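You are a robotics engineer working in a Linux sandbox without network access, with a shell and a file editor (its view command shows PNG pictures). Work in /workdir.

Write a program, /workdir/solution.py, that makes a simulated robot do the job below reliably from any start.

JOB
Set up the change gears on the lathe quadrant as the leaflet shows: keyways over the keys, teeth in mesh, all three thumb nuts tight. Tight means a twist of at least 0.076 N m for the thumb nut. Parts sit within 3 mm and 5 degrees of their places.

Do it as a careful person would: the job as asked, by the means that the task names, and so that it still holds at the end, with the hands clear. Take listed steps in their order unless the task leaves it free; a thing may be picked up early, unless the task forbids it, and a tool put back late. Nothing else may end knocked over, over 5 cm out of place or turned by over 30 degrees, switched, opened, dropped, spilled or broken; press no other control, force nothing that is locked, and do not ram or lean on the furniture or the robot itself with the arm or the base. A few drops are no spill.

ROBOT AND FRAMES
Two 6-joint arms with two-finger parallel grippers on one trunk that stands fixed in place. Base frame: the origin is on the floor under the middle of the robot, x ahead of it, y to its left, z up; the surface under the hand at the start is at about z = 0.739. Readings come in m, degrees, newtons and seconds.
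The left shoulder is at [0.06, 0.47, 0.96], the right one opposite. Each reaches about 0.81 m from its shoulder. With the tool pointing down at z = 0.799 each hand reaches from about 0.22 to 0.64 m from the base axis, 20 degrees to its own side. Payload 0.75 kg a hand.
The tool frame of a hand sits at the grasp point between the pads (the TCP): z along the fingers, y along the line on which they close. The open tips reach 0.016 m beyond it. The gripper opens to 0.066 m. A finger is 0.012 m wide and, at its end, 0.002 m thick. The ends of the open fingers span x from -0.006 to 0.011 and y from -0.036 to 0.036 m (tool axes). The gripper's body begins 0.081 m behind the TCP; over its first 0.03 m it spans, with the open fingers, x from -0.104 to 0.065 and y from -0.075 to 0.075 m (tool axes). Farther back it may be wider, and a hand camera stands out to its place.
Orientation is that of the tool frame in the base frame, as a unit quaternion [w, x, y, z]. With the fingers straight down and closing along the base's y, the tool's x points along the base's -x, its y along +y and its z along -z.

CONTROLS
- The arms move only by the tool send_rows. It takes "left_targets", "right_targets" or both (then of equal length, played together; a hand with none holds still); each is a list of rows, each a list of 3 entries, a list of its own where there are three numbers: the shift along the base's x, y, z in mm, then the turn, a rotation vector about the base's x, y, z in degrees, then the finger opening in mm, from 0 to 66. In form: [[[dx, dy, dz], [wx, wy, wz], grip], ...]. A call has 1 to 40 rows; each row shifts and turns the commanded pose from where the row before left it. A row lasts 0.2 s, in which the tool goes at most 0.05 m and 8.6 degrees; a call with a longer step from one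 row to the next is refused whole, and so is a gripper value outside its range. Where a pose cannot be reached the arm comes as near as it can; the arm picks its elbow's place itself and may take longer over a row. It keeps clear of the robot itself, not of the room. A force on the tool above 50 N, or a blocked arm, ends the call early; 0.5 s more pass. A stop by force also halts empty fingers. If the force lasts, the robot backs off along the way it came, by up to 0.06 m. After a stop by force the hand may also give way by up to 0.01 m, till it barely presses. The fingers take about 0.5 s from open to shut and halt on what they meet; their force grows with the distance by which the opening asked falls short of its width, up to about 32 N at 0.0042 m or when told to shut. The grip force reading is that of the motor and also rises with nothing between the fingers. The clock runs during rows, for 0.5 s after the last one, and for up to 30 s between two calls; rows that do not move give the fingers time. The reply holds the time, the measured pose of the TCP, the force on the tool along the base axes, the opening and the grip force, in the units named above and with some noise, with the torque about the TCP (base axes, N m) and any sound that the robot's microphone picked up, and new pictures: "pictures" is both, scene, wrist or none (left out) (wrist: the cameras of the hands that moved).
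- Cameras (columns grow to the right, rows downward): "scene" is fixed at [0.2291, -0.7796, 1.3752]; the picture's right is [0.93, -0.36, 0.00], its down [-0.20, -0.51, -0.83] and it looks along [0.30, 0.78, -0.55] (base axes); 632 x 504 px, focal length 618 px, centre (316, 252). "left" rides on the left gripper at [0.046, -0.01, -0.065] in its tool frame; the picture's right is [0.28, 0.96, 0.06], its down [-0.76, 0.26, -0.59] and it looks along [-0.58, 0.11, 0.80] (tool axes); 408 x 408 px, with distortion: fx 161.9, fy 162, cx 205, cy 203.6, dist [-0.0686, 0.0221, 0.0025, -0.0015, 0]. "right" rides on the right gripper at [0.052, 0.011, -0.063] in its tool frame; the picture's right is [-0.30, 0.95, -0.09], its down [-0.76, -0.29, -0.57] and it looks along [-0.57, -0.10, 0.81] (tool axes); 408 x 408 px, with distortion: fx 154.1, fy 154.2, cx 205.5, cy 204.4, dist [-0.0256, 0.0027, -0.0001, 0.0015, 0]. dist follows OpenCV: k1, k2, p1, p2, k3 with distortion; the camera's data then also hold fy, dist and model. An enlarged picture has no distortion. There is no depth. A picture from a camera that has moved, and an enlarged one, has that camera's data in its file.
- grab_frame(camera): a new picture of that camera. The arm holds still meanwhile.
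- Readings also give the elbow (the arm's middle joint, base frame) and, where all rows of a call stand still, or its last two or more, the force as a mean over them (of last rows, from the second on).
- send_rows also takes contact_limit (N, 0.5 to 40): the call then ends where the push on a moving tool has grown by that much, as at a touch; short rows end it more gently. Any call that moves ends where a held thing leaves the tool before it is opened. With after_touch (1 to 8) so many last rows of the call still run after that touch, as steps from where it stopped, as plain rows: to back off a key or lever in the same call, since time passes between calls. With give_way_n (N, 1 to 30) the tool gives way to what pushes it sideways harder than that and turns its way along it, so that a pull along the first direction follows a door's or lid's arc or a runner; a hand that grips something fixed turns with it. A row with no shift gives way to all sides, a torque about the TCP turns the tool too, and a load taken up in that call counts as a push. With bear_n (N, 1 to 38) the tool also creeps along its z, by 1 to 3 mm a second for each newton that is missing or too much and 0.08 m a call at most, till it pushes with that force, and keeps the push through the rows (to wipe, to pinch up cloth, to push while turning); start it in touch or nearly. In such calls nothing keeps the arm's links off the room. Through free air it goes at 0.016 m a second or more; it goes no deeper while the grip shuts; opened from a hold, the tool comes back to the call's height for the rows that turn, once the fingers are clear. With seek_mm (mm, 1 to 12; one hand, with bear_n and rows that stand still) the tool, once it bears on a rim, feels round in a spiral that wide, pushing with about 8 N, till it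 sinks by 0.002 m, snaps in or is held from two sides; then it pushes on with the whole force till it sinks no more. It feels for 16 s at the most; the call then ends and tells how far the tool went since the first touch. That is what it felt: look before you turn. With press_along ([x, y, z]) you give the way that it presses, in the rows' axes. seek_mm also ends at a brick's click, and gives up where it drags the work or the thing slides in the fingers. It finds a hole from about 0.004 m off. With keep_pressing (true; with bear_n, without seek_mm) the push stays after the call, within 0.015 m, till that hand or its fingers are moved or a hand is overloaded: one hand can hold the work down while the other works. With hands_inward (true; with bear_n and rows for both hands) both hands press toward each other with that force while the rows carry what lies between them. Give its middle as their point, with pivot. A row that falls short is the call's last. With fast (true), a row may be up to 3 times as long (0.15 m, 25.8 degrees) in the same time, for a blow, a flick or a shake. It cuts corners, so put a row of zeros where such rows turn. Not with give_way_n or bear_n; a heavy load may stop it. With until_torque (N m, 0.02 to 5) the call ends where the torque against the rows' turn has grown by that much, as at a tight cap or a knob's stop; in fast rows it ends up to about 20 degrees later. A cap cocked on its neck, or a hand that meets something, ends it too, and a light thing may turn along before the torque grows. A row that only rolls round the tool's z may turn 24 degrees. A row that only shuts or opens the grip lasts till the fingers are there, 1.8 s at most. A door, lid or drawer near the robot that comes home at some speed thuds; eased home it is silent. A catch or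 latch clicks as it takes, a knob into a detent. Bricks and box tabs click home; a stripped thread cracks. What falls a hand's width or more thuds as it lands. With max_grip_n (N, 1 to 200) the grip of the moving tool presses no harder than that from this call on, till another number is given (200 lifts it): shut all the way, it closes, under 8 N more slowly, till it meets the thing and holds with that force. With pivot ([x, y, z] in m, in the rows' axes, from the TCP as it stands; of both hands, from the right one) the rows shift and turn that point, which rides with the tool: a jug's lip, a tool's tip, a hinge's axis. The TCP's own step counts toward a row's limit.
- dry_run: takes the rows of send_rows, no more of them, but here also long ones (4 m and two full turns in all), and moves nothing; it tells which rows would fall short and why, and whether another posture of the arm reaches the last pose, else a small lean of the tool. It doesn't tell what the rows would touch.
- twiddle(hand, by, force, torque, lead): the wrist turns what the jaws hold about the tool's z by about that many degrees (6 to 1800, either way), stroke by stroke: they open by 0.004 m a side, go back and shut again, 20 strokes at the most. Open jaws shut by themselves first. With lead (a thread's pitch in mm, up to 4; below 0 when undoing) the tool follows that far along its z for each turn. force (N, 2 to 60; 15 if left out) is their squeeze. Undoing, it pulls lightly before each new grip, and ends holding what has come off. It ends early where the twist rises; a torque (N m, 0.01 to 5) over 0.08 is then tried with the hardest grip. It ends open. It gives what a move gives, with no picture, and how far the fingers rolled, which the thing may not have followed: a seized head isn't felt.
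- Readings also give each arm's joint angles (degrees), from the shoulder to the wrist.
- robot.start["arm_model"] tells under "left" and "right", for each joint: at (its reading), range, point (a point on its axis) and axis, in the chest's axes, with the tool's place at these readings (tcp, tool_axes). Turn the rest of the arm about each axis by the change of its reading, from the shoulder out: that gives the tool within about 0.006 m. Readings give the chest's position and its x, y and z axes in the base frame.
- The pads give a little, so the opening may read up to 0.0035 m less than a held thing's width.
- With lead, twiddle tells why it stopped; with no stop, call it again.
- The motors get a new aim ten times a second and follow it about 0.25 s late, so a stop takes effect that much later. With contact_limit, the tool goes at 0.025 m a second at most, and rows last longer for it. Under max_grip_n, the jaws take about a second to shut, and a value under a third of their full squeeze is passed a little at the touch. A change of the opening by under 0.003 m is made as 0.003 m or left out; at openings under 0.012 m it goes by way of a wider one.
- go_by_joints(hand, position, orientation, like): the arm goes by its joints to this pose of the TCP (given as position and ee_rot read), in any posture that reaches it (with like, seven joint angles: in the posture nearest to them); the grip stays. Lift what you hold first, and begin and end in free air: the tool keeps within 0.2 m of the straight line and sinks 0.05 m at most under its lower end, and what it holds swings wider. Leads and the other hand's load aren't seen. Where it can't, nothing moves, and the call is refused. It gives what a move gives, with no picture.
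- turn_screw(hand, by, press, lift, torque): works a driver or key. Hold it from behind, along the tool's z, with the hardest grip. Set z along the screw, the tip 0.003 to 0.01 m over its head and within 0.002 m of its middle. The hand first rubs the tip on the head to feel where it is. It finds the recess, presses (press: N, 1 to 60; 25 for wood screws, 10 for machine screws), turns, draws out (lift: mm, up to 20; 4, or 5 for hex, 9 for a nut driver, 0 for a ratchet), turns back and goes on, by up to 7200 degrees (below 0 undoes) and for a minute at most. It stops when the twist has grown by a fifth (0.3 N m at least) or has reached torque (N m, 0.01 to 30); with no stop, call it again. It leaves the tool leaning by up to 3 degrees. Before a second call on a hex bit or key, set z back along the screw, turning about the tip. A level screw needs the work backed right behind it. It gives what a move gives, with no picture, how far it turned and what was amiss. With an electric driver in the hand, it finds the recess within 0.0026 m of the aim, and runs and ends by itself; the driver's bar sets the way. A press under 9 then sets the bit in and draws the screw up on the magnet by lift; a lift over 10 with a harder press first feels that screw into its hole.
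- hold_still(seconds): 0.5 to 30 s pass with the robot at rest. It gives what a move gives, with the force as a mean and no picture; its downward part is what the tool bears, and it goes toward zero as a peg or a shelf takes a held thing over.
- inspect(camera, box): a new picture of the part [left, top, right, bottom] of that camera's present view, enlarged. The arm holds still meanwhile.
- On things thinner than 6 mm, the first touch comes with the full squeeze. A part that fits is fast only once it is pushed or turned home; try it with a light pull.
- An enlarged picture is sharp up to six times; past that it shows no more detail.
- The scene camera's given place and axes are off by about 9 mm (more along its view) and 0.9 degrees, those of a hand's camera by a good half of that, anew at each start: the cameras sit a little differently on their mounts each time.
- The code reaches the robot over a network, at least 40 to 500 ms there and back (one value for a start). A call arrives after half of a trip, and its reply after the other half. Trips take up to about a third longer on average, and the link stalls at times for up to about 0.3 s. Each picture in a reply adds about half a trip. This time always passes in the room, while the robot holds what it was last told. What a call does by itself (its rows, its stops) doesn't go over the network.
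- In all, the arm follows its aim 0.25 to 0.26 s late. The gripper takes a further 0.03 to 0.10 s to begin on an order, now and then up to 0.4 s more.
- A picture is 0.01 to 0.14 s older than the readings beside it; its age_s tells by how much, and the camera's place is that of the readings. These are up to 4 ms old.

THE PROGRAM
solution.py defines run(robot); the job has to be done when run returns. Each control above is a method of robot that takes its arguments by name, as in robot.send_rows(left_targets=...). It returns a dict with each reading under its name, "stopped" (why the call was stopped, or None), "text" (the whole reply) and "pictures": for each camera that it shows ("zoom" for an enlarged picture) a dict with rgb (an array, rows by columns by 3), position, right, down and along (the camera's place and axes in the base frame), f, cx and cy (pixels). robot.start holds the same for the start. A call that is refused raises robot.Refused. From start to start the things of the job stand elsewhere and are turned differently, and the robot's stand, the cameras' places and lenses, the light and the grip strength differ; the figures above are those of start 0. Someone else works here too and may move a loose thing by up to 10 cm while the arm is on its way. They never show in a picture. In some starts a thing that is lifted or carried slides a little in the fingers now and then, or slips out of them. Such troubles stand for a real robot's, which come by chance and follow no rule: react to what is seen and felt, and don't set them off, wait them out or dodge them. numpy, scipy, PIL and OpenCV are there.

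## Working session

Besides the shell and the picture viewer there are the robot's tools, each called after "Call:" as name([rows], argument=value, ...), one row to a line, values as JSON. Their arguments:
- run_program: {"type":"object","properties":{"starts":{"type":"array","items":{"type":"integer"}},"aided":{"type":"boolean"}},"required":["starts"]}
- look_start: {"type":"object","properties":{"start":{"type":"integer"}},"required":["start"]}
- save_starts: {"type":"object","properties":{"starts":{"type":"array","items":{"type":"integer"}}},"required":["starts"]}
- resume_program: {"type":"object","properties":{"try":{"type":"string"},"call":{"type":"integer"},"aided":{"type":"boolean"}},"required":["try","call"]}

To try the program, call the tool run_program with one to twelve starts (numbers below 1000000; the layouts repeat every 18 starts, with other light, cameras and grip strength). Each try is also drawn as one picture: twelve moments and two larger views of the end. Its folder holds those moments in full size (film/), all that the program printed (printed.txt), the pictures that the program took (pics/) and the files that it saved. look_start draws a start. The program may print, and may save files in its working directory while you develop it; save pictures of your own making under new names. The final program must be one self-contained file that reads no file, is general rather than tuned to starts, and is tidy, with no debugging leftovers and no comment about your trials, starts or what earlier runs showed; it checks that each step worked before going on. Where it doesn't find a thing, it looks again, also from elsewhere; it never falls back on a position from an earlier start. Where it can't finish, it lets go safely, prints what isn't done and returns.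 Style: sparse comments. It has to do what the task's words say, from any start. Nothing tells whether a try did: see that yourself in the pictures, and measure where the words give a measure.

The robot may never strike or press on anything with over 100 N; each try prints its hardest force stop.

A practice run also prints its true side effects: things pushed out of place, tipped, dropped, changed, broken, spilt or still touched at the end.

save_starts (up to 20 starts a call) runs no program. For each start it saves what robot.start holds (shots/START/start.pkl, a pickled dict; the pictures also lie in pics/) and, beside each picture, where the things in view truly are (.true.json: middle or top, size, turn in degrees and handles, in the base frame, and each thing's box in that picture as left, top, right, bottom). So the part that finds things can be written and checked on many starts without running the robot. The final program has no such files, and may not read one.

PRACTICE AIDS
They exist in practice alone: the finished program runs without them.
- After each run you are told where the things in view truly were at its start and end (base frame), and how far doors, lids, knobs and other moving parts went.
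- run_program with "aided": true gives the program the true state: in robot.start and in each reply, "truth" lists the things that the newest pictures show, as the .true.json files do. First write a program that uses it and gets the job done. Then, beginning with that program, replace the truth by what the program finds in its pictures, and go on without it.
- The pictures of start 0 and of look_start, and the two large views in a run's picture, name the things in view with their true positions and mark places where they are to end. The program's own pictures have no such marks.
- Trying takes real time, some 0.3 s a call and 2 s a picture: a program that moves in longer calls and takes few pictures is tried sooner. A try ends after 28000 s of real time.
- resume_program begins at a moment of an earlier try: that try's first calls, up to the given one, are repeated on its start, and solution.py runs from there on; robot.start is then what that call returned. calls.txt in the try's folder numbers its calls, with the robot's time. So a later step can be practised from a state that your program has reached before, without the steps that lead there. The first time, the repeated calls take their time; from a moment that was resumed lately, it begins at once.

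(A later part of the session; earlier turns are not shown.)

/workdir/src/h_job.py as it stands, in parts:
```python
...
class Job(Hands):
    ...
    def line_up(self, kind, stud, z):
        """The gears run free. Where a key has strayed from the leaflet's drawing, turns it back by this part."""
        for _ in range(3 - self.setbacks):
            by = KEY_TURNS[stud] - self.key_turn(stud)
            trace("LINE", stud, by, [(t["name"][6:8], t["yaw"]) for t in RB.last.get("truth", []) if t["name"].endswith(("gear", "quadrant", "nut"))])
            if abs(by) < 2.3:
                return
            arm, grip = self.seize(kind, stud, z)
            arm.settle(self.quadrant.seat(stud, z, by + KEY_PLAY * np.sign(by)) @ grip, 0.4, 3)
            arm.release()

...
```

Call:
run_program(starts=[86,81,94,95,96,97,98,99,60,61,64,66], aided=true)

```text
start 86: the program ran to its end; ended at 2398 s after 1533 calls; force stops 0; side effects: none; picture: runs/058_start86/film.png
truly, at the start (base frame, m): lathe quadrant middle [0.532, 0.023, 0.757], turned -82.0 degrees; keyed bush middle [0.631, 0.408, 0.755], turned 71.0 degrees; keyed bush middle [0.414, 0.146, 0.743], turned -15.0 degrees; keyed bush middle [0.411, 0.289, 0.755], turned -157.0 degrees; small steel gear middle [0.574, 0.415, 0.756], turned 54.0 degrees; large iron gear middle [0.578, 0.312, 0.756], turned -85.0 degrees; small brass gear middle [0.65, -0.191, 0.756], turned 35.0 degrees; large fibre gear middle [0.668, -0.292, 0.756], turned -6.0 degrees; gear spacer middle [0.494, 0.361, 0.756], turned -146.0 degrees; gear spacer middle [0.578, -0.256, 0.756], turned -170.0 degrees; thumb nut middle [0.499, -0.224, 0.75], turned -134.0 degrees; thumb nut middle [0.465, -0.373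, 0.75], turned 157.0 degrees; thumb nut middle [0.433, -0.032, 0.738], turned -170.0 degrees; gear parts board middle [0.504, 0.361, 0.742], turned -88.0 degrees; gear parts board middle [0.588, -0.254, 0.742], turned -80.0 degrees
truly, at the end (base frame, m): lathe quadrant middle [0.532, 0.025, 0.757], turned -84.0 degrees; keyed bush middle [0.521, 0.107, 0.762], turned -83.0 degrees; keyed bush middle [0.543, 0.062, 0.762], turned -85.0 degrees; small steel gear middle [0.521, 0.107, 0.758], turned -82.0 degrees; large iron gear middle [0.543, 0.062, 0.758], turned -85.0 degrees; small brass gear middle [0.544, 0.062, 0.769], turned -85.0 degrees; large fibre gear middle [0.525, 0.015, 0.769], turned -85.0 degrees; gear spacer middle [0.521, 0.107, 0.769], turned -84.0 degrees; thumb nut middle [0.544, 0.062, 0.783], turned 65.0 degrees; thumb nut middle [0.525, 0.015, 0.783], turned 39.0 degrees; thumb nut middle [0.521, 0.107, 0.783], turned 93.0 degrees; gear parts board middle [0.504, 0.361, 0.742], turned -88.0 degrees; brown postal box left front ear middle [0.31, -0.728, 0.732], turned to 0.0 degrees (shut 90.0, open 0.0); brown postal box left side middle [0.402, -0.72, 0.732], turned to 0.0 degrees (shut 90.0, open 0.0); gear parts board middle [0.586, -0.254, 0.742], turned -80.0 degrees; brown postal box left back ear middle [0.491, -0.712, 0.732], turned to 0.0 degrees (shut 90.0, open 0.0)
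truly, parts that move: brown postal box left front ear turns from 90 (shut) to 0 (open) degrees: 0 at the start, 0 to 0 on the way, 0 at the end; brown postal box left side turns from 90 (shut) to 0 (open) degrees: 0 at the start, 0 to 0 on the way, 0 at the end; brown postal box left back ear turns from 90 (shut) to 0 (open) degrees: 0 at the start, 0 to 0 on the way, 0 at the end

start 81: the program ran to its end; ended at 2521 s after 1520 calls; force stops 0; side effects: none; picture: runs/058_start81/film.png
truly, at the start (base frame, m): lathe quadrant middle [0.544, -0.04, 0.771], turned -125.0 degrees; keyed bush middle [0.416, 0.061, 0.759], turned -94.0 degrees; keyed bush middle [0.454, 0.34, 0.77], turned -6.0 degrees; keyed bush middle [0.454, 0.217, 0.77], turned 36.0 degrees; small steel gear middle [0.613, 0.299, 0.772], turned 176.0 degrees; large iron gear middle [0.643, -0.366, 0.772], turned -34.0 degrees; small brass gear middle [0.633, -0.27, 0.772], turned 170.0 degrees; large fibre gear middle [0.605, 0.203, 0.772], turned -148.0 degrees; gear spacer middle [0.532, 0.257, 0.772], turned 176.0 degrees; gear spacer middle [0.562, -0.326, 0.772], turned -174.0 degrees; thumb nut middle [0.463, -0.26, 0.766], turned 99.0 degrees; thumb nut middle [0.323, -0.114, 0.754], turned -132.0 degrees; thumb nut middle [0.516, -0.208, 0.754], turned 14.0 degrees; gear parts board middle [0.571, -0.325, 0.759], turned -84.0 degrees; gear parts board middle [0.542, 0.256, 0.759], turned -94.0 degrees
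truly, at the end (base frame, m): lathe quadrant middle [0.547, -0.043, 0.771], turned -123.0 degrees; keyed bush middle [0.585, 0.018, 0.776], turned -120.0 degrees; keyed bush middle [0.537, -0.045, 0.776], turned -126.0 degrees; keyed bush middle [0.575, -0.024, 0.776], turned -128.0 degrees; small steel gear middle [0.585, 0.019, 0.772], turned -119.0 degrees; large iron gear middle [0.575, -0.024, 0.772], turned -128.0 degrees; small brass gear middle [0.575, -0.024, 0.782], turned -128.0 degrees; large fibre gear middle [0.537, -0.045, 0.782], turned -123.0 degrees; gear spacer middle [0.537, -0.045, 0.772], turned -126.0 degrees; gear spacer middle [0.585, 0.018, 0.782], turned -122.0 degrees; thumb nut middle [0.537, -0.045, 0.794], turned 4.0 degrees; thumb nut middle [0.585, 0.019, 0.794], turned 111.0 degrees; thumb nut middle [0.575, -0.024, 0.794], turned 28.0 degrees; gear parts board middle [0.541, 0.255, 0.759], turned -94.0 degrees; gear parts board middle [0.57, -0.326, 0.759], turned -84.0 degrees; brown postal box left front ear middle [0.234, -0.775, 0.749], turned to 0.0 degrees (shut 90.0, open 0.0)
truly, parts that move: brown postal box left front ear turns from 90 (shut) to 0 (open) degrees: 0 at the start, 0 to 0 on the way, 0 at the end; brown postal box left side turns from 90 (shut) to 0 (open) degrees: 0 at the start, 0 to 0 on the way, 0 at the end

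start 94: the program ran to its end; ended at 2327 s after 1400 calls; force stops 0; side effects: none; picture: runs/058_start94/film.png
truly, at the start (base frame, m): lathe quadrant middle [0.544, 0.021, 0.77], turned -95.0 degrees; keyed bush middle [0.649, 0.345, 0.771], turned 80.0 degrees; keyed bush middle [0.35, 0.302, 0.758], turned 118.0 degrees; keyed bush middle [0.42, 0.223, 0.771], turned 90.0 degrees; small steel gear middle [0.585, 0.323, 0.773], turned 142.0 degrees; large iron gear middle [0.58, 0.22, 0.773], turned 133.0 degrees; small brass gear middle [0.659, -0.288, 0.773], turned -11.0 degrees; large fibre gear middle [0.638, -0.389, 0.773], turned 95.0 degrees; gear spacer middle [0.5, 0.275, 0.773], turned 177.0 degrees; gear spacer middle [0.568, -0.322, 0.773], turned 168.0 degrees; thumb nut middle [0.492, -0.239, 0.766], turned -176.0 degrees; thumb nut middle [0.407, -0.113, 0.754], turned -8.0 degrees; thumb nut middle [0.461, -0.28, 0.766], turned -22.0 degrees; gear parts board middle [0.578, -0.324, 0.76], turned -102.0 degrees; gear parts board middle [0.51, 0.275, 0.76], turned -93.0 degrees
truly, at the end (base frame, m): lathe quadrant middle [0.546, 0.018, 0.77], turned -94.0 degrees; keyed bush middle [0.539, 0.011, 0.775], turned -96.0 degrees; keyed bush middle [0.561, 0.047, 0.775], turned -95.0 degrees; keyed bush middle [0.549, 0.089, 0.775], turned -93.0 degrees; small steel gear middle [0.549, 0.089, 0.772], turned -93.0 degrees; large iron gear middle [0.561, 0.048, 0.772], turned -95.0 degrees; small brass gear middle [0.561, 0.047, 0.781], turned -95.0 degrees; large fibre gear middle [0.539, 0.011, 0.781], turned -96.0 degrees; gear spacer middle [0.539, 0.011, 0.772], turned -96.0 degrees; gear spacer middle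 [0.55, 0.089, 0.781], turned -92.0 degrees; thumb nut middle [0.561, 0.048, 0.793], turned -95.0 degrees; thumb nut middle [0.549, 0.089, 0.793], turned -75.0 degrees; thumb nut middle [0.539, 0.011, 0.793], turned 53.0 degrees; gear parts board middle [0.51, 0.274, 0.76], turned -93.0 degrees; gear parts board middle [0.578, -0.324, 0.76], turned -102.0 degrees; brown postal box left front ear middle [0.286, -0.771, 0.749], turned to 0.0 degrees (shut 90.0, open 0.0)
truly, parts that move: brown postal box left front ear turns from 90 (shut) to 0 (open) degrees: 0 at the start, 0 to 0 on the way, 0 at the end; brown postal box left side turns from 90 (shut) to 0 (open) degrees: 0 at the start, 0 to 0 on the way, 0 at the end; brown postal box left lid wing turns from 90 (shut) to 0 (open) degrees: 0 at the start, 0 to 0 on the way, 0 at the end

start 95: the program ran to its end; ended at 2260 s after 1434 calls; force stops 0; side effects: none; picture: runs/058_start95/film.png
truly, at the start (base frame, m): lathe quadrant middle [0.548, -0.043, 0.771], turned -96.0 degrees; keyed bush middle [0.585, 0.347, 0.77], turned -35.0 degrees; keyed bush middle [0.59, 0.14, 0.77], turned 55.0 degrees; keyed bush middle [0.481, 0.193, 0.77], turned 117.0 degrees; small steel gear middle [0.612, -0.305, 0.772], turned -123.0 degrees; large iron gear middle [0.645, 0.186, 0.772], turned -128.0 degrees; small brass gear middle [0.668, 0.286, 0.772], turned -170.0 degrees; large fibre gear middle [0.604, -0.408, 0.772], turned -10.0 degrees; gear spacer middle [0.576, 0.254, 0.772], turned 167.0 degrees; gear spacer middle [0.525, -0.35, 0.772], turned 149.0 degrees; thumb nut middle [0.437, -0.293, 0.766], turned 115.0 degrees; thumb nut middle [0.397, -0.382, 0.766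], turned -142.0 degrees; thumb nut middle [0.44, -0.154, 0.753], turned 99.0 degrees; gear parts board middle [0.586, 0.252, 0.759], turned -103.0 degrees; gear parts board middle [0.536, -0.351, 0.759], turned -94.0 degrees
truly, at the end (base frame, m): lathe quadrant middle [0.546, -0.037, 0.771], turned -96.0 degrees; keyed bush middle [0.563, -0.006, 0.776], turned -98.0 degrees; keyed bush middle [0.552, 0.04, 0.776], turned -94.0 degrees; small steel gear middle [0.551, 0.04, 0.773], turned -94.0 degrees; large iron gear middle [0.563, -0.006, 0.773], turned -98.0 degrees; small brass gear middle [0.563, -0.006, 0.783], turned -99.0 degrees; large fibre gear middle [0.537, -0.045, 0.783], turned -97.0 degrees; gear spacer middle [0.552, 0.04, 0.783], turned -95.0 degrees; thumb nut middle [0.563, -0.006, 0.796], turned -50.0 degrees; thumb nut middle [0.537, -0.045, 0.796], turned 59.0 degrees; thumb nut middle [0.551, 0.04, 0.796], turned -92.0 degrees; gear parts board middle [0.536, -0.351, 0.759], turned -94.0 degrees; brown postal box left side middle [0.285, -0.787, 0.748], turned to 0.0 degrees (shut 90.0, open 0.0); gear parts board middle [0.585, 0.252, 0.759], turned -103.0 degrees; brown postal box left back ear middle [0.375, -0.793, 0.748], turned to 0.0 degrees (shut 90.0, open 0.0)
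truly, parts that move: brown postal box left side turns from 90 (shut) to 0 (open) degrees: 0 at the start, 0 to 0 on the way, 0 at the end; brown postal box left back ear turns from 90 (shut) to 0 (open) degrees: 0 at the start, 0 to 0 on the way, 0 at the end

start 96: the program ran to its end; ended at 2347 s after 1496 calls; force stops 0; side effects: none; picture: runs/058_start96/film.png
truly, at the start (base frame, m): lathe quadrant middle [0.596, -0.023, 0.772], turned -73.0 degrees; keyed bush middle [0.604, 0.424, 0.76], turned 38.0 degrees; keyed bush middle [0.541, 0.129, 0.76], turned -5.0 degrees; keyed bush middle [0.437, 0.231, 0.773], turned -34.0 degrees; small steel gear middle [0.59, 0.332, 0.775], turned 154.0 degrees; large iron gear middle [0.588, 0.229, 0.775], turned 136.0 degrees; small brass gear middle [0.617, -0.223, 0.775], turned -58.0 degrees; large fibre gear middle [0.646, -0.322, 0.775], turned -107.0 degrees; gear spacer middle [0.507, 0.282, 0.775], turned 1.0 degrees; gear spacer middle [0.553, -0.296, 0.775], turned -163.0 degrees; thumb nut middle [0.444, -0.256, 0.768], turned 163.0 degrees; thumb nut middle [0.471, -0.422, 0.768], turned 45.0 degrees; thumb nut middle [0.538, -0.223, 0.768], turned -117.0 degrees; gear parts board middle [0.562, -0.293, 0.762], turned -73.0 degrees; gear parts board middle [0.517, 0.282, 0.762], turned -91.0 degrees
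truly, at the end (base frame, m): lathe quadrant middle [0.59, -0.029, 0.772], turned -71.0 degrees; keyed bush middle [0.585, -0.039, 0.777], turned -74.0 degrees; keyed bush middle [0.592, 0.004, 0.777], turned -73.0 degrees; keyed bush middle [0.564, 0.038, 0.777], turned -66.0 degrees; small steel gear middle [0.564, 0.038, 0.774], turned -67.0 degrees; large iron gear middle [0.592, 0.004, 0.774], turned -73.0 degrees; small brass gear middle [0.592, 0.004, 0.783], turned -71.0 degrees; large fibre gear middle [0.585, -0.039, 0.783], turned -73.0 degrees; gear spacer middle [0.564, 0.037, 0.783], turned -65.0 degrees; thumb nut middle [0.564, 0.038, 0.795], turned 11.0 degrees; thumb nut middle [0.585, -0.039, 0.795], turned -93.0 degrees; thumb nut middle [0.592, 0.004, 0.795], turned 87.0 degrees; gear parts board middle [0.516, 0.282, 0.762], turned -91.0 degrees; gear parts board middle [0.562, -0.293, 0.762], turned -73.0 degrees; brown postal box left front ear middle [0.268, -0.764, 0.751], turned to 0.0 degrees (shut 90.0, open 0.0); brown postal box left side middle [0.36, -0.761, 0.751], turned to 0.0 degrees (shut 90.0, open 0.0)
truly, parts that move: brown postal box left front ear turns from 90 (shut) to 0 (open) degrees: 0 at the start, 0 to 0 on the way, 0 at the end; brown postal box left side turns from 90 (shut) to 0 (open) degrees: 0 at the start, 0 to 0 on the way, 0 at the end; brown postal box left back ear turns from 90 (shut) to 0 (open) degrees: 0 at the start, 0 to 0 on the way, 0 at the end; brown postal box left lid wing turns from 90 (shut) to 0 (open) degrees: 0 at the start, 0 to 0 on the way, 0 at the end

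start 97: the program ran to its end; ended at 2166 s after 1356 calls; force stops 0; side effects: none; picture: runs/058_start97/film.png
truly, at the start (base frame, m): lathe quadrant middle [0.529, -0.007, 0.768], turned -59.0 degrees; keyed bush middle [0.497, 0.246, 0.768], turned -51.0 degrees; keyed bush middle [0.432, 0.298, 0.768], turned -171.0 degrees; keyed bush middle [0.468, 0.166, 0.768], turned -174.0 degrees; small steel gear middle [0.618, 0.31, 0.77], turned -154.0 degrees; large iron gear middle [0.634, 0.208, 0.77], turned 25.0 degrees; small brass gear middle [0.596, -0.267, 0.77], turned -179.0 degrees; large fibre gear middle [0.598, -0.37, 0.77], turned -99.0 degrees; gear spacer middle [0.545, 0.245, 0.77], turned -135.0 degrees; gear spacer middle [0.514, -0.321, 0.77], turned -179.0 degrees; thumb nut middle [0.436, -0.24, 0.764], turned 69.0 degrees; thumb nut middle [0.391, -0.224, 0.764], turned -164.0 degrees; thumb nut middle [0.416, -0.28, 0.764], turned 33.0 degrees; gear parts board middle [0.525, -0.32, 0.757], turned -89.0 degrees; gear parts board middle [0.555, 0.247, 0.757], turned -81.0 degrees
truly, at the end (base frame, m): lathe quadrant middle [0.531, -0.007, 0.768], turned -59.0 degrees; keyed bush middle [0.528, -0.018, 0.773], turned -60.0 degrees; keyed bush middle [0.491, 0.054, 0.773], turned -61.0 degrees; small steel gear middle [0.491, 0.054, 0.77], turned -59.0 degrees; large iron gear middle [0.526, 0.027, 0.77], turned -59.0 degrees; small brass gear middle [0.526, 0.027, 0.779], turned -59.0 degrees; large fibre gear middle [0.528, -0.017, 0.779], turned -61.0 degrees; gear spacer middle [0.491, 0.054, 0.779], turned -60.0 degrees; thumb nut middle [0.526, 0.027, 0.792], turned -91.0 degrees; thumb nut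 middle [0.491, 0.054, 0.792], turned 33.0 degrees; thumb nut middle [0.528, -0.018, 0.792], turned -125.0 degrees; gear parts board middle [0.525, -0.32, 0.757], turned -89.0 degrees; gear parts board middle [0.556, 0.246, 0.757], turned -81.0 degrees; brown postal box left front ear middle [0.223, -0.77, 0.746], turned to 0.0 degrees (shut 90.0, open 0.0); brown postal box left side middle [0.315, -0.773, 0.746], turned to 0.0 degrees (shut 90.0, open 0.0); brown postal box left back ear middle [0.405, -0.777, 0.746], turned to 0.0 degrees (shut 90.0, open 0.0)
truly, parts that move: brown postal box left front ear turns from 90 (shut) to 0 (open) degrees: 0 at the start, 0 to 0 on the way, 0 at the end; brown postal box left side turns from 90 (shut) to 0 (open) degrees: 0 at the start, 0 to 0 on the way, 0 at the end; brown postal box left back ear turns from 90 (shut) to 0 (open) degrees: 0 at the start, 0 to 0 on the way, 0 at the end

start 98: the program ran to its end; ended at 1936 s after 1331 calls; force stops 2, the hardest at 50 N; side effects: none; picture: runs/058_start98/film.png
truly, at the start (base frame, m): lathe quadrant middle [0.483, -0.041, 0.776], turned -78.0 degrees; keyed bush middle [0.363, 0.356, 0.762], turned 71.0 degrees; keyed bush middle [0.415, 0.15, 0.762], turned 173.0 degrees; keyed bush middle [0.44, 0.23, 0.774], turned 163.0 degrees; small steel gear middle [0.609, -0.284, 0.774], turned 51.0 degrees; large iron gear middle [0.58, -0.375, 0.774], turned 103.0 degrees; small brass gear middle [0.603, 0.345, 0.774], turned 136.0 degrees; large fibre gear middle [0.608, 0.25, 0.774], turned 87.0 degrees; gear spacer middle [0.53, 0.294, 0.774], turned 155.0 degrees; gear spacer middle [0.522, -0.306, 0.774], turned 162.0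 degrees; thumb nut middle [0.465, -0.221, 0.769], turned 18.0 degrees; thumb nut middle [0.371, -0.178, 0.757], turned 9.0 degrees; thumb nut middle [0.592, -0.117, 0.757], turned -176.0 degrees; gear parts board middle [0.539, 0.294, 0.761], turned -87.0 degrees
truly, at the end (base frame, m): lathe quadrant middle [0.49, -0.043, 0.776], turned -77.0 degrees; keyed bush middle [0.484, -0.053, 0.781], turned -78.0 degrees; keyed bush middle [0.47, 0.034, 0.781], turned -78.0 degrees; keyed bush middle [0.497, -0.006, 0.781], turned -75.0 degrees; small steel gear middle [0.47, 0.034, 0.777], turned -79.0 degrees; large iron gear middle [0.497, -0.007, 0.777], turned -75.0 degrees; small brass gear middle [0.497, -0.006, 0.788], turned -78.0 degrees; large fibre gear middle [0.484, -0.053, 0.788], turned -79.0 degrees; gear spacer middle [0.47, 0.034, 0.788], turned -75.0 degrees; thumb nut middle [0.497, -0.006, 0.801], turned -147.0 degrees; thumb nut middle [0.47, 0.034, 0.801], turned 180.0 degrees; thumb nut middle [0.485, -0.053, 0.801], turned -35.0 degrees; gear parts board middle [0.532, -0.309, 0.761], turned -108.0 degrees; gear parts board middle [0.539, 0.294, 0.761], turned -87.0 degrees; brown postal box left side middle [0.31, -0.742, 0.751], turned to 0.0 degrees (shut 90.0, open 0.0); brown postal box left back ear middle [0.4, -0.742, 0.751], turned to 0.0 degrees (shut 90.0, open 0.0)
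truly, parts that move: brown postal box left side turns from 90 (shut) to 0 (open) degrees: 0 at the start, 0 to 0 on the way, 0 at the end; brown postal box left back ear turns from 90 (shut) to 0 (open) degrees: 0 at the start, 0 to 0 on the way, 0 at the end; brown postal box left lid wing turns from 90 (shut) to 0 (open) degrees: 0 at the start, 0 to 0 on the way, 0 at the end

start 99: the program ran to its end; ended at 2212 s after 1525 calls; force stops 0; side effects: none; picture: runs/058_start99/film.png
truly, at the start (base frame, m): lathe quadrant middle [0.544, -0.04, 0.771], turned -125.0 degrees; keyed bush middle [0.416, 0.061, 0.759], turned -94.0 degrees; keyed bush middle [0.454, 0.34, 0.77], turned -6.0 degrees; keyed bush middle [0.454, 0.217, 0.77], turned 36.0 degrees; small steel gear middle [0.613, 0.299, 0.772], turned 176.0 degrees; large iron gear middle [0.643, -0.366, 0.772], turned -34.0 degrees; small brass gear middle [0.633, -0.27, 0.772], turned 170.0 degrees; large fibre gear middle [0.605, 0.203, 0.772], turned -148.0 degrees; gear spacer middle [0.532, 0.257, 0.772], turned 176.0 degrees; gear spacer middle [0.562, -0.326, 0.772], turned -174.0 degrees; thumb nut middle [0.463, -0.26, 0.766], turned 99.0 degrees; thumb nut middle [0.323, -0.114, 0.754], turned -132.0 degrees; thumb nut middle [0.516, -0.208, 0.754], turned 14.0 degrees; gear parts board middle [0.571, -0.325, 0.759], turned -84.0 degrees; gear parts board middle [0.542, 0.256, 0.759], turned -94.0 degrees
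truly, at the end (base frame, m): lathe quadrant middle [0.547, -0.04, 0.771], turned -126.0 degrees; keyed bush middle [0.587, 0.019, 0.776], turned -123.0 degrees; keyed bush middle [0.536, -0.043, 0.776], turned -127.0 degrees; small steel gear middle [0.588, 0.019, 0.772], turned -124.0 degrees; large iron gear middle [0.575, -0.023, 0.772], turned -128.0 degrees; small brass gear middle [0.575, -0.023, 0.782], turned -129.0 degrees; large fibre gear middle [0.536, -0.043, 0.782], turned -128.0 degrees; gear spacer middle [0.588, 0.019, 0.782], turned -123.0 degrees; thumb nut middle [0.536, -0.043, 0.794], turned 2.0 degrees; thumb nut middle [0.587, 0.019, 0.794], turned 115.0 degrees; thumb nut middle [0.575, -0.023, 0.794], turned 25.0 degrees; gear parts board middle [0.542, 0.255, 0.759], turned -94.0 degrees; gear parts board middle [0.571, -0.325, 0.759], turned -84.0 degrees; brown postal box left front ear middle [0.234, -0.775, 0.749], turned to 0.0 degrees (shut 90.0, open 0.0); brown postal box left side middle [0.325, -0.774, 0.749], turned to 0.0 degrees (shut 90.0, open 0.0); brown postal box left back ear middle [0.415, -0.773, 0.749], turned to 0.0 degrees (shut 90.0, open 0.0)
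truly, parts that move: brown postal box left front ear turns from 90 (shut) to 0 (open) degrees: 0 at the start, 0 to 0 on the way, 0 at the end; brown postal box left side turns from 90 (shut) to 0 (open) degrees: 0 at the start, 0 to 0 on the way, 0 at the end; brown postal box left back ear turns from 90 (shut) to 0 (open) degrees: 0 at the start, 0 to 0 on the way, 0 at the end

start 60: the program ran to its end; ended at 2455 s after 1448 calls; force stops 0; side effects: none; picture: runs/058_start60/film.png
truly, at the start (base frame, m): lathe quadrant middle [0.596, -0.023, 0.772], turned -73.0 degrees; keyed bush middle [0.604, 0.424, 0.76], turned 38.0 degrees; keyed bush middle [0.541, 0.129, 0.76], turned -5.0 degrees; keyed bush middle [0.437, 0.231, 0.773], turned -34.0 degrees; small steel gear middle [0.59, 0.332, 0.775], turned 154.0 degrees; large iron gear middle [0.588, 0.229, 0.775], turned 136.0 degrees; small brass gear middle [0.617, -0.223, 0.775], turned -58.0 degrees; large fibre gear middle [0.646, -0.322, 0.775], turned -107.0 degrees; gear spacer middle [0.507, 0.282, 0.775], turned 1.0 degrees; gear spacer middle [0.553, -0.296, 0.775], turned -163.0 degrees; thumb nut middle [0.444, -0.256, 0.768], turned 163.0 degrees; thumb nut middle [0.471, -0.422, 0.768], turned 45.0 degrees; thumb nut middle [0.538, -0.223, 0.768], turned -117.0 degrees; gear parts board middle [0.562, -0.293, 0.762], turned -73.0 degrees; gear parts board middle [0.517, 0.282, 0.762], turned -91.0 degrees
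truly, at the end (base frame, m): lathe quadrant middle [0.594, -0.026, 0.772], turned -71.0 degrees; keyed bush middle [0.597, 0.007, 0.777], turned -71.0 degrees; keyed bush middle [0.569, 0.041, 0.777], turned -68.0 degrees; small steel gear middle [0.569, 0.041, 0.774], turned -69.0 degrees; large iron gear middle [0.597, 0.007, 0.774], turned -71.0 degrees; small brass gear middle [0.597, 0.007, 0.783], turned -71.0 degrees; large fibre gear middle [0.59, -0.036, 0.783], turned -74.0 degrees; gear spacer middle [0.569, 0.04, 0.783], turned -65.0 degrees; thumb nut middle [0.569, 0.04, 0.795], turned 11.0 degrees; thumb nut middle [0.59, -0.036, 0.795], turned -82.0 degrees; thumb nut middle [0.597, 0.007, 0.795], turned 88.0 degrees; gear parts board middle [0.517, 0.283, 0.762], turned -91.0 degrees; gear parts board middle [0.562, -0.292, 0.762], turned -73.0 degrees; brown postal box left front ear middle [0.268, -0.764, 0.751], turned to 0.0 degrees (shut 90.0, open 0.0); brown postal box left side middle [0.36, -0.761, 0.751], turned to 0.0 degrees (shut 90.0, open 0.0); brown postal box left back ear middle [0.45, -0.76, 0.751], turned to 0.0 degrees (shut 90.0, open 0.0)
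truly, parts that move: brown postal box left side turns from 90 (shut) to 0 (open) degrees: 0 at the start, 0 to 0 on the way, 0 at the end; brown postal box left back ear turns from 90 (shut) to 0 (open) degrees: 0 at the start, 0 to 0 on the way, 0 at the end; brown postal box left front ear turns from 90 (shut) to 0 (open) degrees: 0 at the start, 0 to 0 on the way, 0 at the end

start 61: the program ran to its end; ended at 2071 s after 1453 calls; force stops 0; side effects: none; picture: runs/058_start61/film.png
truly, at the start (base frame, m): lathe quadrant middle [0.529, -0.007, 0.768], turned -59.0 degrees; keyed bush middle [0.497, 0.246, 0.768], turned -51.0 degrees; keyed bush middle [0.432, 0.298, 0.768], turned -171.0 degrees; keyed bush middle [0.468, 0.166, 0.768], turned -174.0 degrees; small steel gear middle [0.618, 0.31, 0.77], turned -154.0 degrees; large iron gear middle [0.634, 0.208, 0.77], turned 25.0 degrees; small brass gear middle [0.596, -0.267, 0.77], turned -179.0 degrees; large fibre gear middle [0.598, -0.37, 0.77], turned -99.0 degrees; gear spacer middle [0.545, 0.245, 0.77], turned -135.0 degrees; gear spacer middle [0.514, -0.321, 0.77], turned -179.0 degrees; thumb nut middle [0.436, -0.24, 0.764], turned 69.0 degrees; thumb nut middle [0.391, -0.224, 0.764], turned -164.0 degrees; thumb nut middle [0.416, -0.28, 0.764], turned 33.0 degrees; gear parts board middle [0.525, -0.32, 0.757], turned -89.0 degrees; gear parts board middle [0.555, 0.247, 0.757], turned -81.0 degrees
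truly, at the end (base frame, m): lathe quadrant middle [0.533, -0.007, 0.768], turned -57.0 degrees; keyed bush middle [0.532, -0.017, 0.773], turned -58.0 degrees; keyed bush middle [0.493, 0.053, 0.773], turned -57.0 degrees; small steel gear middle [0.493, 0.054, 0.77], turned -57.0 degrees; large iron gear middle [0.528, 0.027, 0.77], turned -58.0 degrees; small brass gear middle [0.528, 0.026, 0.779], turned -59.0 degrees; large fibre gear middle [0.532, -0.017, 0.779], turned -59.0 degrees; gear spacer middle [0.493, 0.053, 0.779], turned -55.0 degrees; gear spacer middle [0.531, -0.018, 0.77], turned -58.0 degrees; thumb nut middle [0.528, 0.027, 0.792], turned -87.0 degrees; thumb nut middle [0.493, 0.053, 0.792], turned 27.0 degrees; thumb nut middle [0.531, -0.018, 0.792], turned -126.0 degrees; gear parts board middle [0.525, -0.32, 0.757], turned -89.0 degrees; gear parts board middle [0.554, 0.248, 0.757], turned -80.0 degrees; brown postal box left front ear middle [0.223, -0.77, 0.746], turned to 0.0 degrees (shut 90.0, open 0.0); brown postal box left side middle [0.315, -0.773, 0.746], turned to 0.0 degrees (shut 90.0, open 0.0)
truly, parts that move: brown postal box left side turns from 90 (shut) to 0 (open) degrees: 0 at the start, 0 to 0 on the way, 0 at the end; brown postal box left back ear turns from 90 (shut) to 0 (open) degrees: 0 at the start, 0 to 0 on the way, 0 at the end; brown postal box left front ear turns from 90 (shut) to 0 (open) degrees: 0 at the start, 0 to 0 on the way, 0 at the end

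start 64: the program ran to its end; ended at 2255 s after 1464 calls; force stops 0; side effects: none; picture: runs/058_start64/film.png
truly, at the start (base frame, m): lathe quadrant middle [0.541, 0.028, 0.759], turned -73.0 degrees; keyed bush middle [0.437, 0.255, 0.746], turned -109.0 degrees; keyed bush middle [0.492, 0.33, 0.757], turned -41.0 degrees; keyed bush middle [0.515, 0.265, 0.757], turned 43.0 degrees; small steel gear middle [0.676, 0.377, 0.758], turned -78.0 degrees; large iron gear middle [0.629, -0.31, 0.758], turned 101.0 degrees; small brass gear middle [0.617, -0.216, 0.758], turned -49.0 degrees; large fibre gear middle [0.666, 0.283, 0.758], turned -90.0 degrees; gear spacer middle [0.596, 0.338, 0.758], turned -104.0 degrees; gear spacer middle [0.548, -0.273, 0.758], turned -173.0 degrees; thumb nut middle [0.461, -0.243, 0.753], turned 45.0 degrees; thumb nut middle [0.433, -0.069, 0.741], turned 173.0 degrees; thumb nut middle [0.428, -0.165, 0.746], turned -168.0 degrees; gear parts board middle [0.557, -0.271, 0.745], turned -83.0 degrees; gear parts board middle [0.605, 0.337, 0.745], turned -96.0 degrees
truly, at the end (base frame, m): lathe quadrant middle [0.544, 0.027, 0.759], turned -73.0 degrees; keyed bush middle [0.519, 0.101, 0.765], turned -73.0 degrees; keyed bush middle [0.548, 0.063, 0.765], turned -73.0 degrees; small steel gear middle [0.519, 0.102, 0.761], turned -72.0 degrees; large iron gear middle [0.548, 0.063, 0.761], turned -74.0 degrees; small brass gear middle [0.548, 0.063, 0.771], turned -74.0 degrees; large fibre gear middle [0.538, 0.016, 0.771], turned -77.0 degrees; gear spacer middle [0.519, 0.101, 0.771], turned -71.0 degrees; thumb nut middle [0.548, 0.063, 0.785], turned -128.0 degrees; thumb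 nut middle [0.519, 0.102, 0.785], turned -7.0 degrees; thumb nut middle [0.538, 0.016, 0.785], turned -99.0 degrees; brown postal box left front ear middle [0.207, -0.685, 0.735], turned to 0.0 degrees (shut 90.0, open 0.0); brown postal box left side middle [0.298, -0.691, 0.735], turned to 0.0 degrees (shut 90.0, open 0.0); brown postal box left back ear middle [0.388, -0.696, 0.735], turned to 0.0 degrees (shut 90.0, open 0.0); gear parts board middle [0.557, -0.272, 0.745], turned -83.0 degrees; gear parts board middle [0.605, 0.337, 0.745], turned -96.0 degrees
truly, parts that move: brown postal box left front ear turns from 90 (shut) to 0 (open) degrees: 0 at the start, 0 to 0 on the way, 0 at the end; brown postal box left side turns from 90 (shut) to 0 (open) degrees: 0 at the start, 0 to 0 on the way, 0 at the end; brown postal box left back ear turns from 90 (shut) to 0 (open) degrees: 0 at the start, 0 to 0 on the way, 0 at the end

start 66: the program ran to its end; ended at 2803 s after 1594 calls; force stops 0; side effects: none; picture: runs/058_start66/film.png
truly, at the start (base frame, m): lathe quadrant middle [0.56, -0.066, 0.757], turned -82.0 degrees; keyed bush middle [0.47, 0.257, 0.756], turned 134.0 degrees; keyed bush middle [0.438, 0.045, 0.743], turned -23.0 degrees; keyed bush middle [0.42, 0.189, 0.756], turned 12.0 degrees; small steel gear middle [0.673, -0.343, 0.757], turned 151.0 degrees; large iron gear middle [0.675, -0.446, 0.757], turned -39.0 degrees; small brass gear middle [0.607, 0.263, 0.757], turned 58.0 degrees; large fibre gear middle [0.586, 0.161, 0.757], turned -71.0 degrees; gear spacer middle [0.515, 0.228, 0.757], turned -68.0 degrees; gear spacer middle [0.591, -0.396, 0.757], turned 56.0 degrees; thumb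 nut middle [0.51, -0.346, 0.751], turned -157.0 degrees; thumb nut middle [0.44, -0.177, 0.738], turned -153.0 degrees; thumb nut middle [0.435, -0.343, 0.744], turned -95.0 degrees; gear parts board middle [0.526, 0.226, 0.743], turned -101.0 degrees
truly, at the end (base frame, m): lathe quadrant middle [0.554, -0.073, 0.757], turned -80.0 degrees; keyed bush middle [0.562, -0.037, 0.762], turned -80.0 degrees; keyed bush middle [0.537, 0.006, 0.762], turned -80.0 degrees; small steel gear middle [0.537, 0.006, 0.758], turned -80.0 degrees; large iron gear middle [0.562, -0.037, 0.758], turned -81.0 degrees; small brass gear middle [0.562, -0.037, 0.769], turned -81.0 degrees; large fibre gear middle [0.547, -0.084, 0.769], turned -82.0 degrees; gear spacer middle [0.547, -0.083, 0.758], turned -82.0 degrees; gear spacer middle [0.537, 0.006, 0.769], turned -80.0 degrees; thumb nut middle [0.547, -0.083, 0.783], turned 159.0 degrees; thumb nut middle [0.537, 0.006, 0.783], turned 134.0 degrees; thumb nut middle [0.562, -0.036, 0.783], turned 69.0 degrees; gear parts board middle [0.525, 0.227, 0.743], turned -101.0 degrees; gear parts board middle [0.601, -0.396, 0.743], turned -89.0 degrees
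truly, parts that move: brown postal box left lid wing turns from 90 (shut) to 0 (open) degrees: 0 at the start, 0 to 0 on the way, 0 at the end
```

```bash
cd /workdir; rm -rf tmp/src_058; cp -r src tmp/src_058; tmp/s 058 2>&1 | grep -v "DONE\|time" | cut -c1-120 | grep -B1 '^[0-9]' | grep -v '^--'; for s in 96 60 81; do grep -h "LINE A\|REMESH" runs/058_start$s/out.txt | cut -c1-200; done; grep -h REMESH runs/05[78]*/out.txt | awk '{printf "%s ",$3}'; df -h . | tail -1
```

```text
== 058_start60
654 [12 mount fibre gear C] the fibre gear has moved
== 058_start64
434 [7 mount steel gear A] the steel gear has moved
== 058_start81
1033 [15 mount thumb nut B] the thumb nut is not where it was
== 058_start86
1234 [16 mount thumb nut C] the thumb nut is not where it was
== 058_start94
782 [14 mount thumb nut A] the thumb nut has moved
469 REMESH 0.05 0.00
1492 LINE A -2.15 [('qu', -71.0), ('st', -67.0), ('ir', -73.0), ('br', -71.0), ('fi', -73.0), ('nu', 11.0), ('nu', -93.0), ('nu', 87.0)]
452 REMESH -0.01 0.00
1417 LINE A 9.10 [('qu', -71.0), ('st', -77.0), ('ir', -67.0), ('br', -68.0), ('fi', -75.0), ('nu', 10.0), ('nu', -82.0), ('nu', 88.0)]
1444 LINE A 1.60 [('qu', -71.0), ('st', -69.0), ('ir', -71.0), ('br', -71.0), ('fi', -74.0), ('nu', 11.0), ('nu', -82.0), ('nu', 88.0)]
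573 REMESH -0.08 0.00
1455 LINE A 4.10 [('qu', -123.0), ('st', -126.0), ('ir', -121.0), ('br', -122.0), ('fi', -126.0), ('nu', 4.0), ('nu', 111.0), ('nu', 28.0)]
1477 LINE A 2.60 [('qu', -123.0), ('st', -123.0), ('ir', -122.0), ('br', -123.0), ('fi', -126.0), ('nu', 4.0), ('nu', 111.0), ('nu', 28.0)]
1497 LINE A -9.15 [('qu', -123.0), ('st', -115.0), ('ir', -128.0), ('br', -128.0), ('fi', -124.0), ('nu', 4.0), ('nu', 111.0), ('nu', 28.0)]
0.13 0.12 -0.06 -0.02 0.06 0.08 -0.05 -0.04 -0.16 -0.14 0.19 0.15 -0.01 -0.02 -0.02 -0.04 -0.08 -0.02 -0.04 -0.13 0.05 -0.06 0.07 -0.01 /dev/vda        252G   19G   63G  23% /
```

View /workdir/runs/057_start86/film.png

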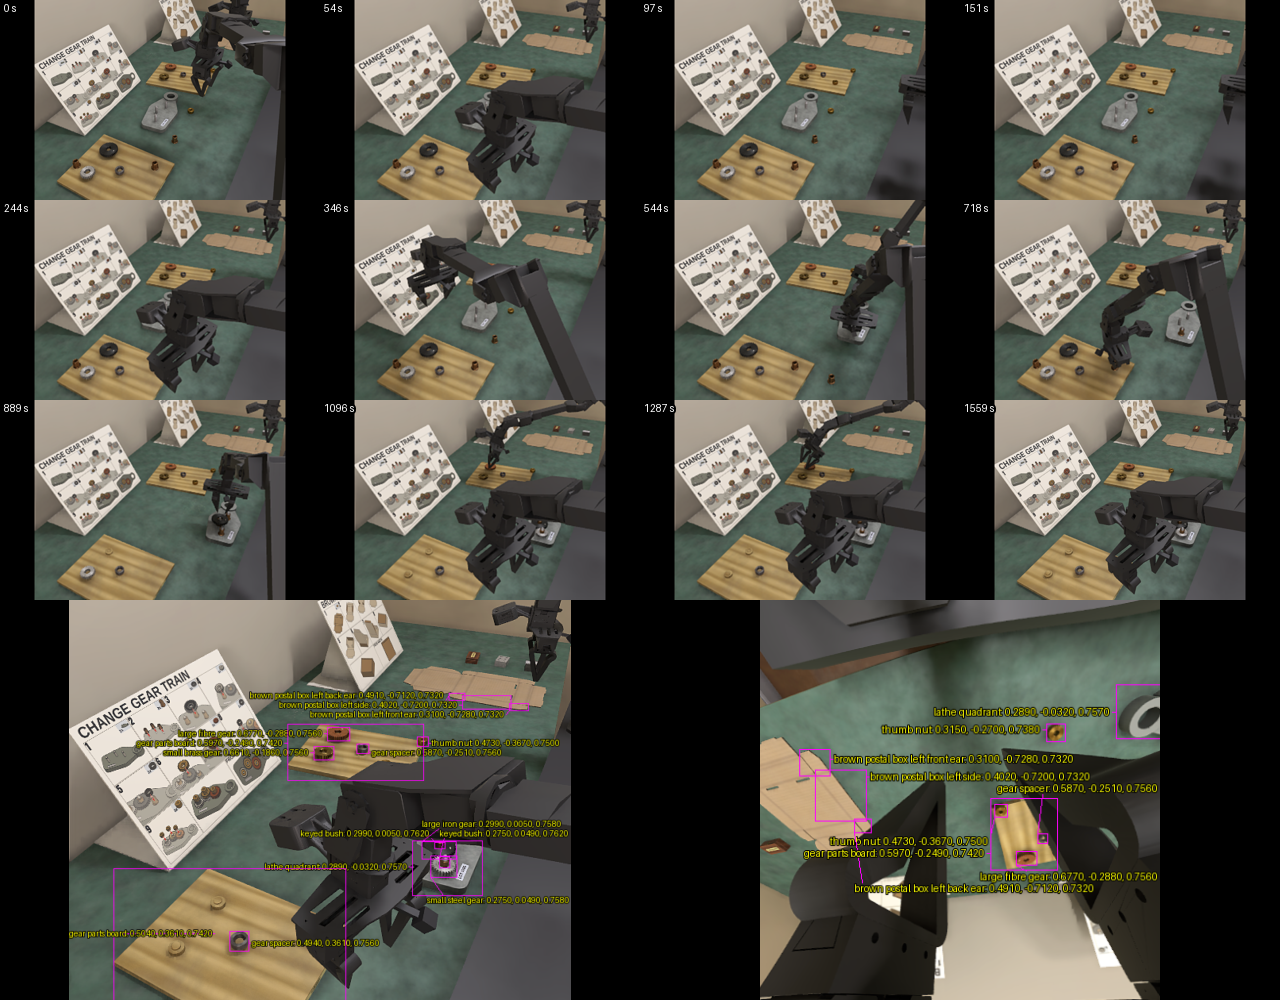

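```bash
cd /workdir; cat src/a_geom.py | head -40; cat f.sh; sh f.sh; python3 tmp/un.py; awk 'length>120' solution.py; wc solution.py; grep -n "#" solution.py | grep -v -- "-----" | cut -c1-130
```

```text
"""Sets up the change gears on the lathe quadrant. Lengths are in mm, angles in degrees."""
import contextlib
import copy
import itertools

import cv2
import numpy as np
from numpy.linalg import inv, norm
from scipy.optimize import minimize
from scipy.spatial import ConvexHull
from scipy.spatial.transform import Rotation

X, Y, Z = np.eye(3)


class Setback(Exception):
    """A step did not work, but may at another try."""


class Failure(Exception):
    """The job cannot be finished."""


# ---------------------------------------------------------------- geometry

def rot(v):
    return Rotation.from_rotvec(np.radians(v)).as_matrix()


def rotvec(R):
    return np.degrees(Rotation.from_matrix(R[:3, :3]).as_rotvec())


def pose(p=(0, 0, 0), R=np.eye(3)):
    T = np.eye(4)
    T[:3, :3], T[:3, 3] = R[:3, :3], p
    return T


def spin(a):
cd /workdir; python3 dev/mk.py src/[a-i]_*.py && sed -i '/^ *trace(/d' solution.py && python3 -m py_compile solution.py && grep -c . solution.py && ! grep -n 'trace\|tshow\|RB\b' solution.py
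1590
unused ['run']
state ['q']
undefined set()
 1907 11725 91759 solution.py
255:# An outline is an array of edge points with their tangents. A solid is a ring:
256:# (x, y, inner radius, outer radius, bottom, top).
344:STAMP_TURN = -91  # from a gear's keyway to its number
407:# Corners of a finger in the tool's frame, counted from its inner face: at the tip and farther back.
573:FRICTION = np.array([0.3, 0.73, 0.46, 0.12, 0.12, 0.3])  # how far each joint trails its command
574:SAG = np.array([0, 4.6, 1.5, 6.7, 3.6, 0])  # degrees for each metre of the hand's lever
575:STIFFNESS = np.array([0.75, 4.6, 4.0, 0.17, 0.65, 0.18])  # N m a degree
576:FOLDED = 147  # the elbow's angle at which the arm nears itself
813:STAND = (165, 845)  # front and top of the robot's stand
1179:CRUISE = 105  # height of the tool over the table on its way
1180:HOVER = 6  # lift that keeps the quadrant from digging in as it is pushed
1573:TIGHT = 0.076  # N m
```

```bash
cd /workdir; sed -i 's/for _ in range(3 - self.setbacks):/for _ in range(4 - self.setbacks):/' src/h_job.py; sh f.sh; python3 tmp/un.py; awk 'length>120' solution.py; grep -n "open(\|truth\|pickle\|print(" solution.py; cp solution.py tmp/solution_final_v2.py; sed -n '/def remesh/,/def mount/p' solution.py
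```

```text
1590
unused ['run']
state ['q']
undefined set()
1611:                print(f"The hands may not be clear: {setback}.")
1906:        print(f"Stopped: {failure}. Not done: {', '.join(left) or 'putting the quadrant back in order'}.")
    def remesh(self):
        """Tells whether the steel gear had meshed a tooth off the leaflet's drawing, and if so sets it over."""
        off = 0
        for kind, stud in ((IRON, "B"), (STEEL, "A")):
            self.examine(BUSH_TOP, stud, PLATE)
            off += kind.teeth * (self.keys[stud] - KEY_TURNS[stud]) / 360
        by = -round(off) * 360 / STEEL.teeth
        if by:
            arm, grip = self.seize(STEEL, "A", LOWER)
            for turn in (0, by):
                arm.settle(self.quadrant.seat("A", UPPER + 2.5, turn) @ grip, 0.6, 4)
            self.lower(arm, lambda z: self.quadrant.seat("A", z, by) @ grip, UPPER + 2.5, LOWER - 3)
            self.keys["A"] += by
            arm.release()
        return bool(by)

    def mount(self, kind, stud, bottom):
```

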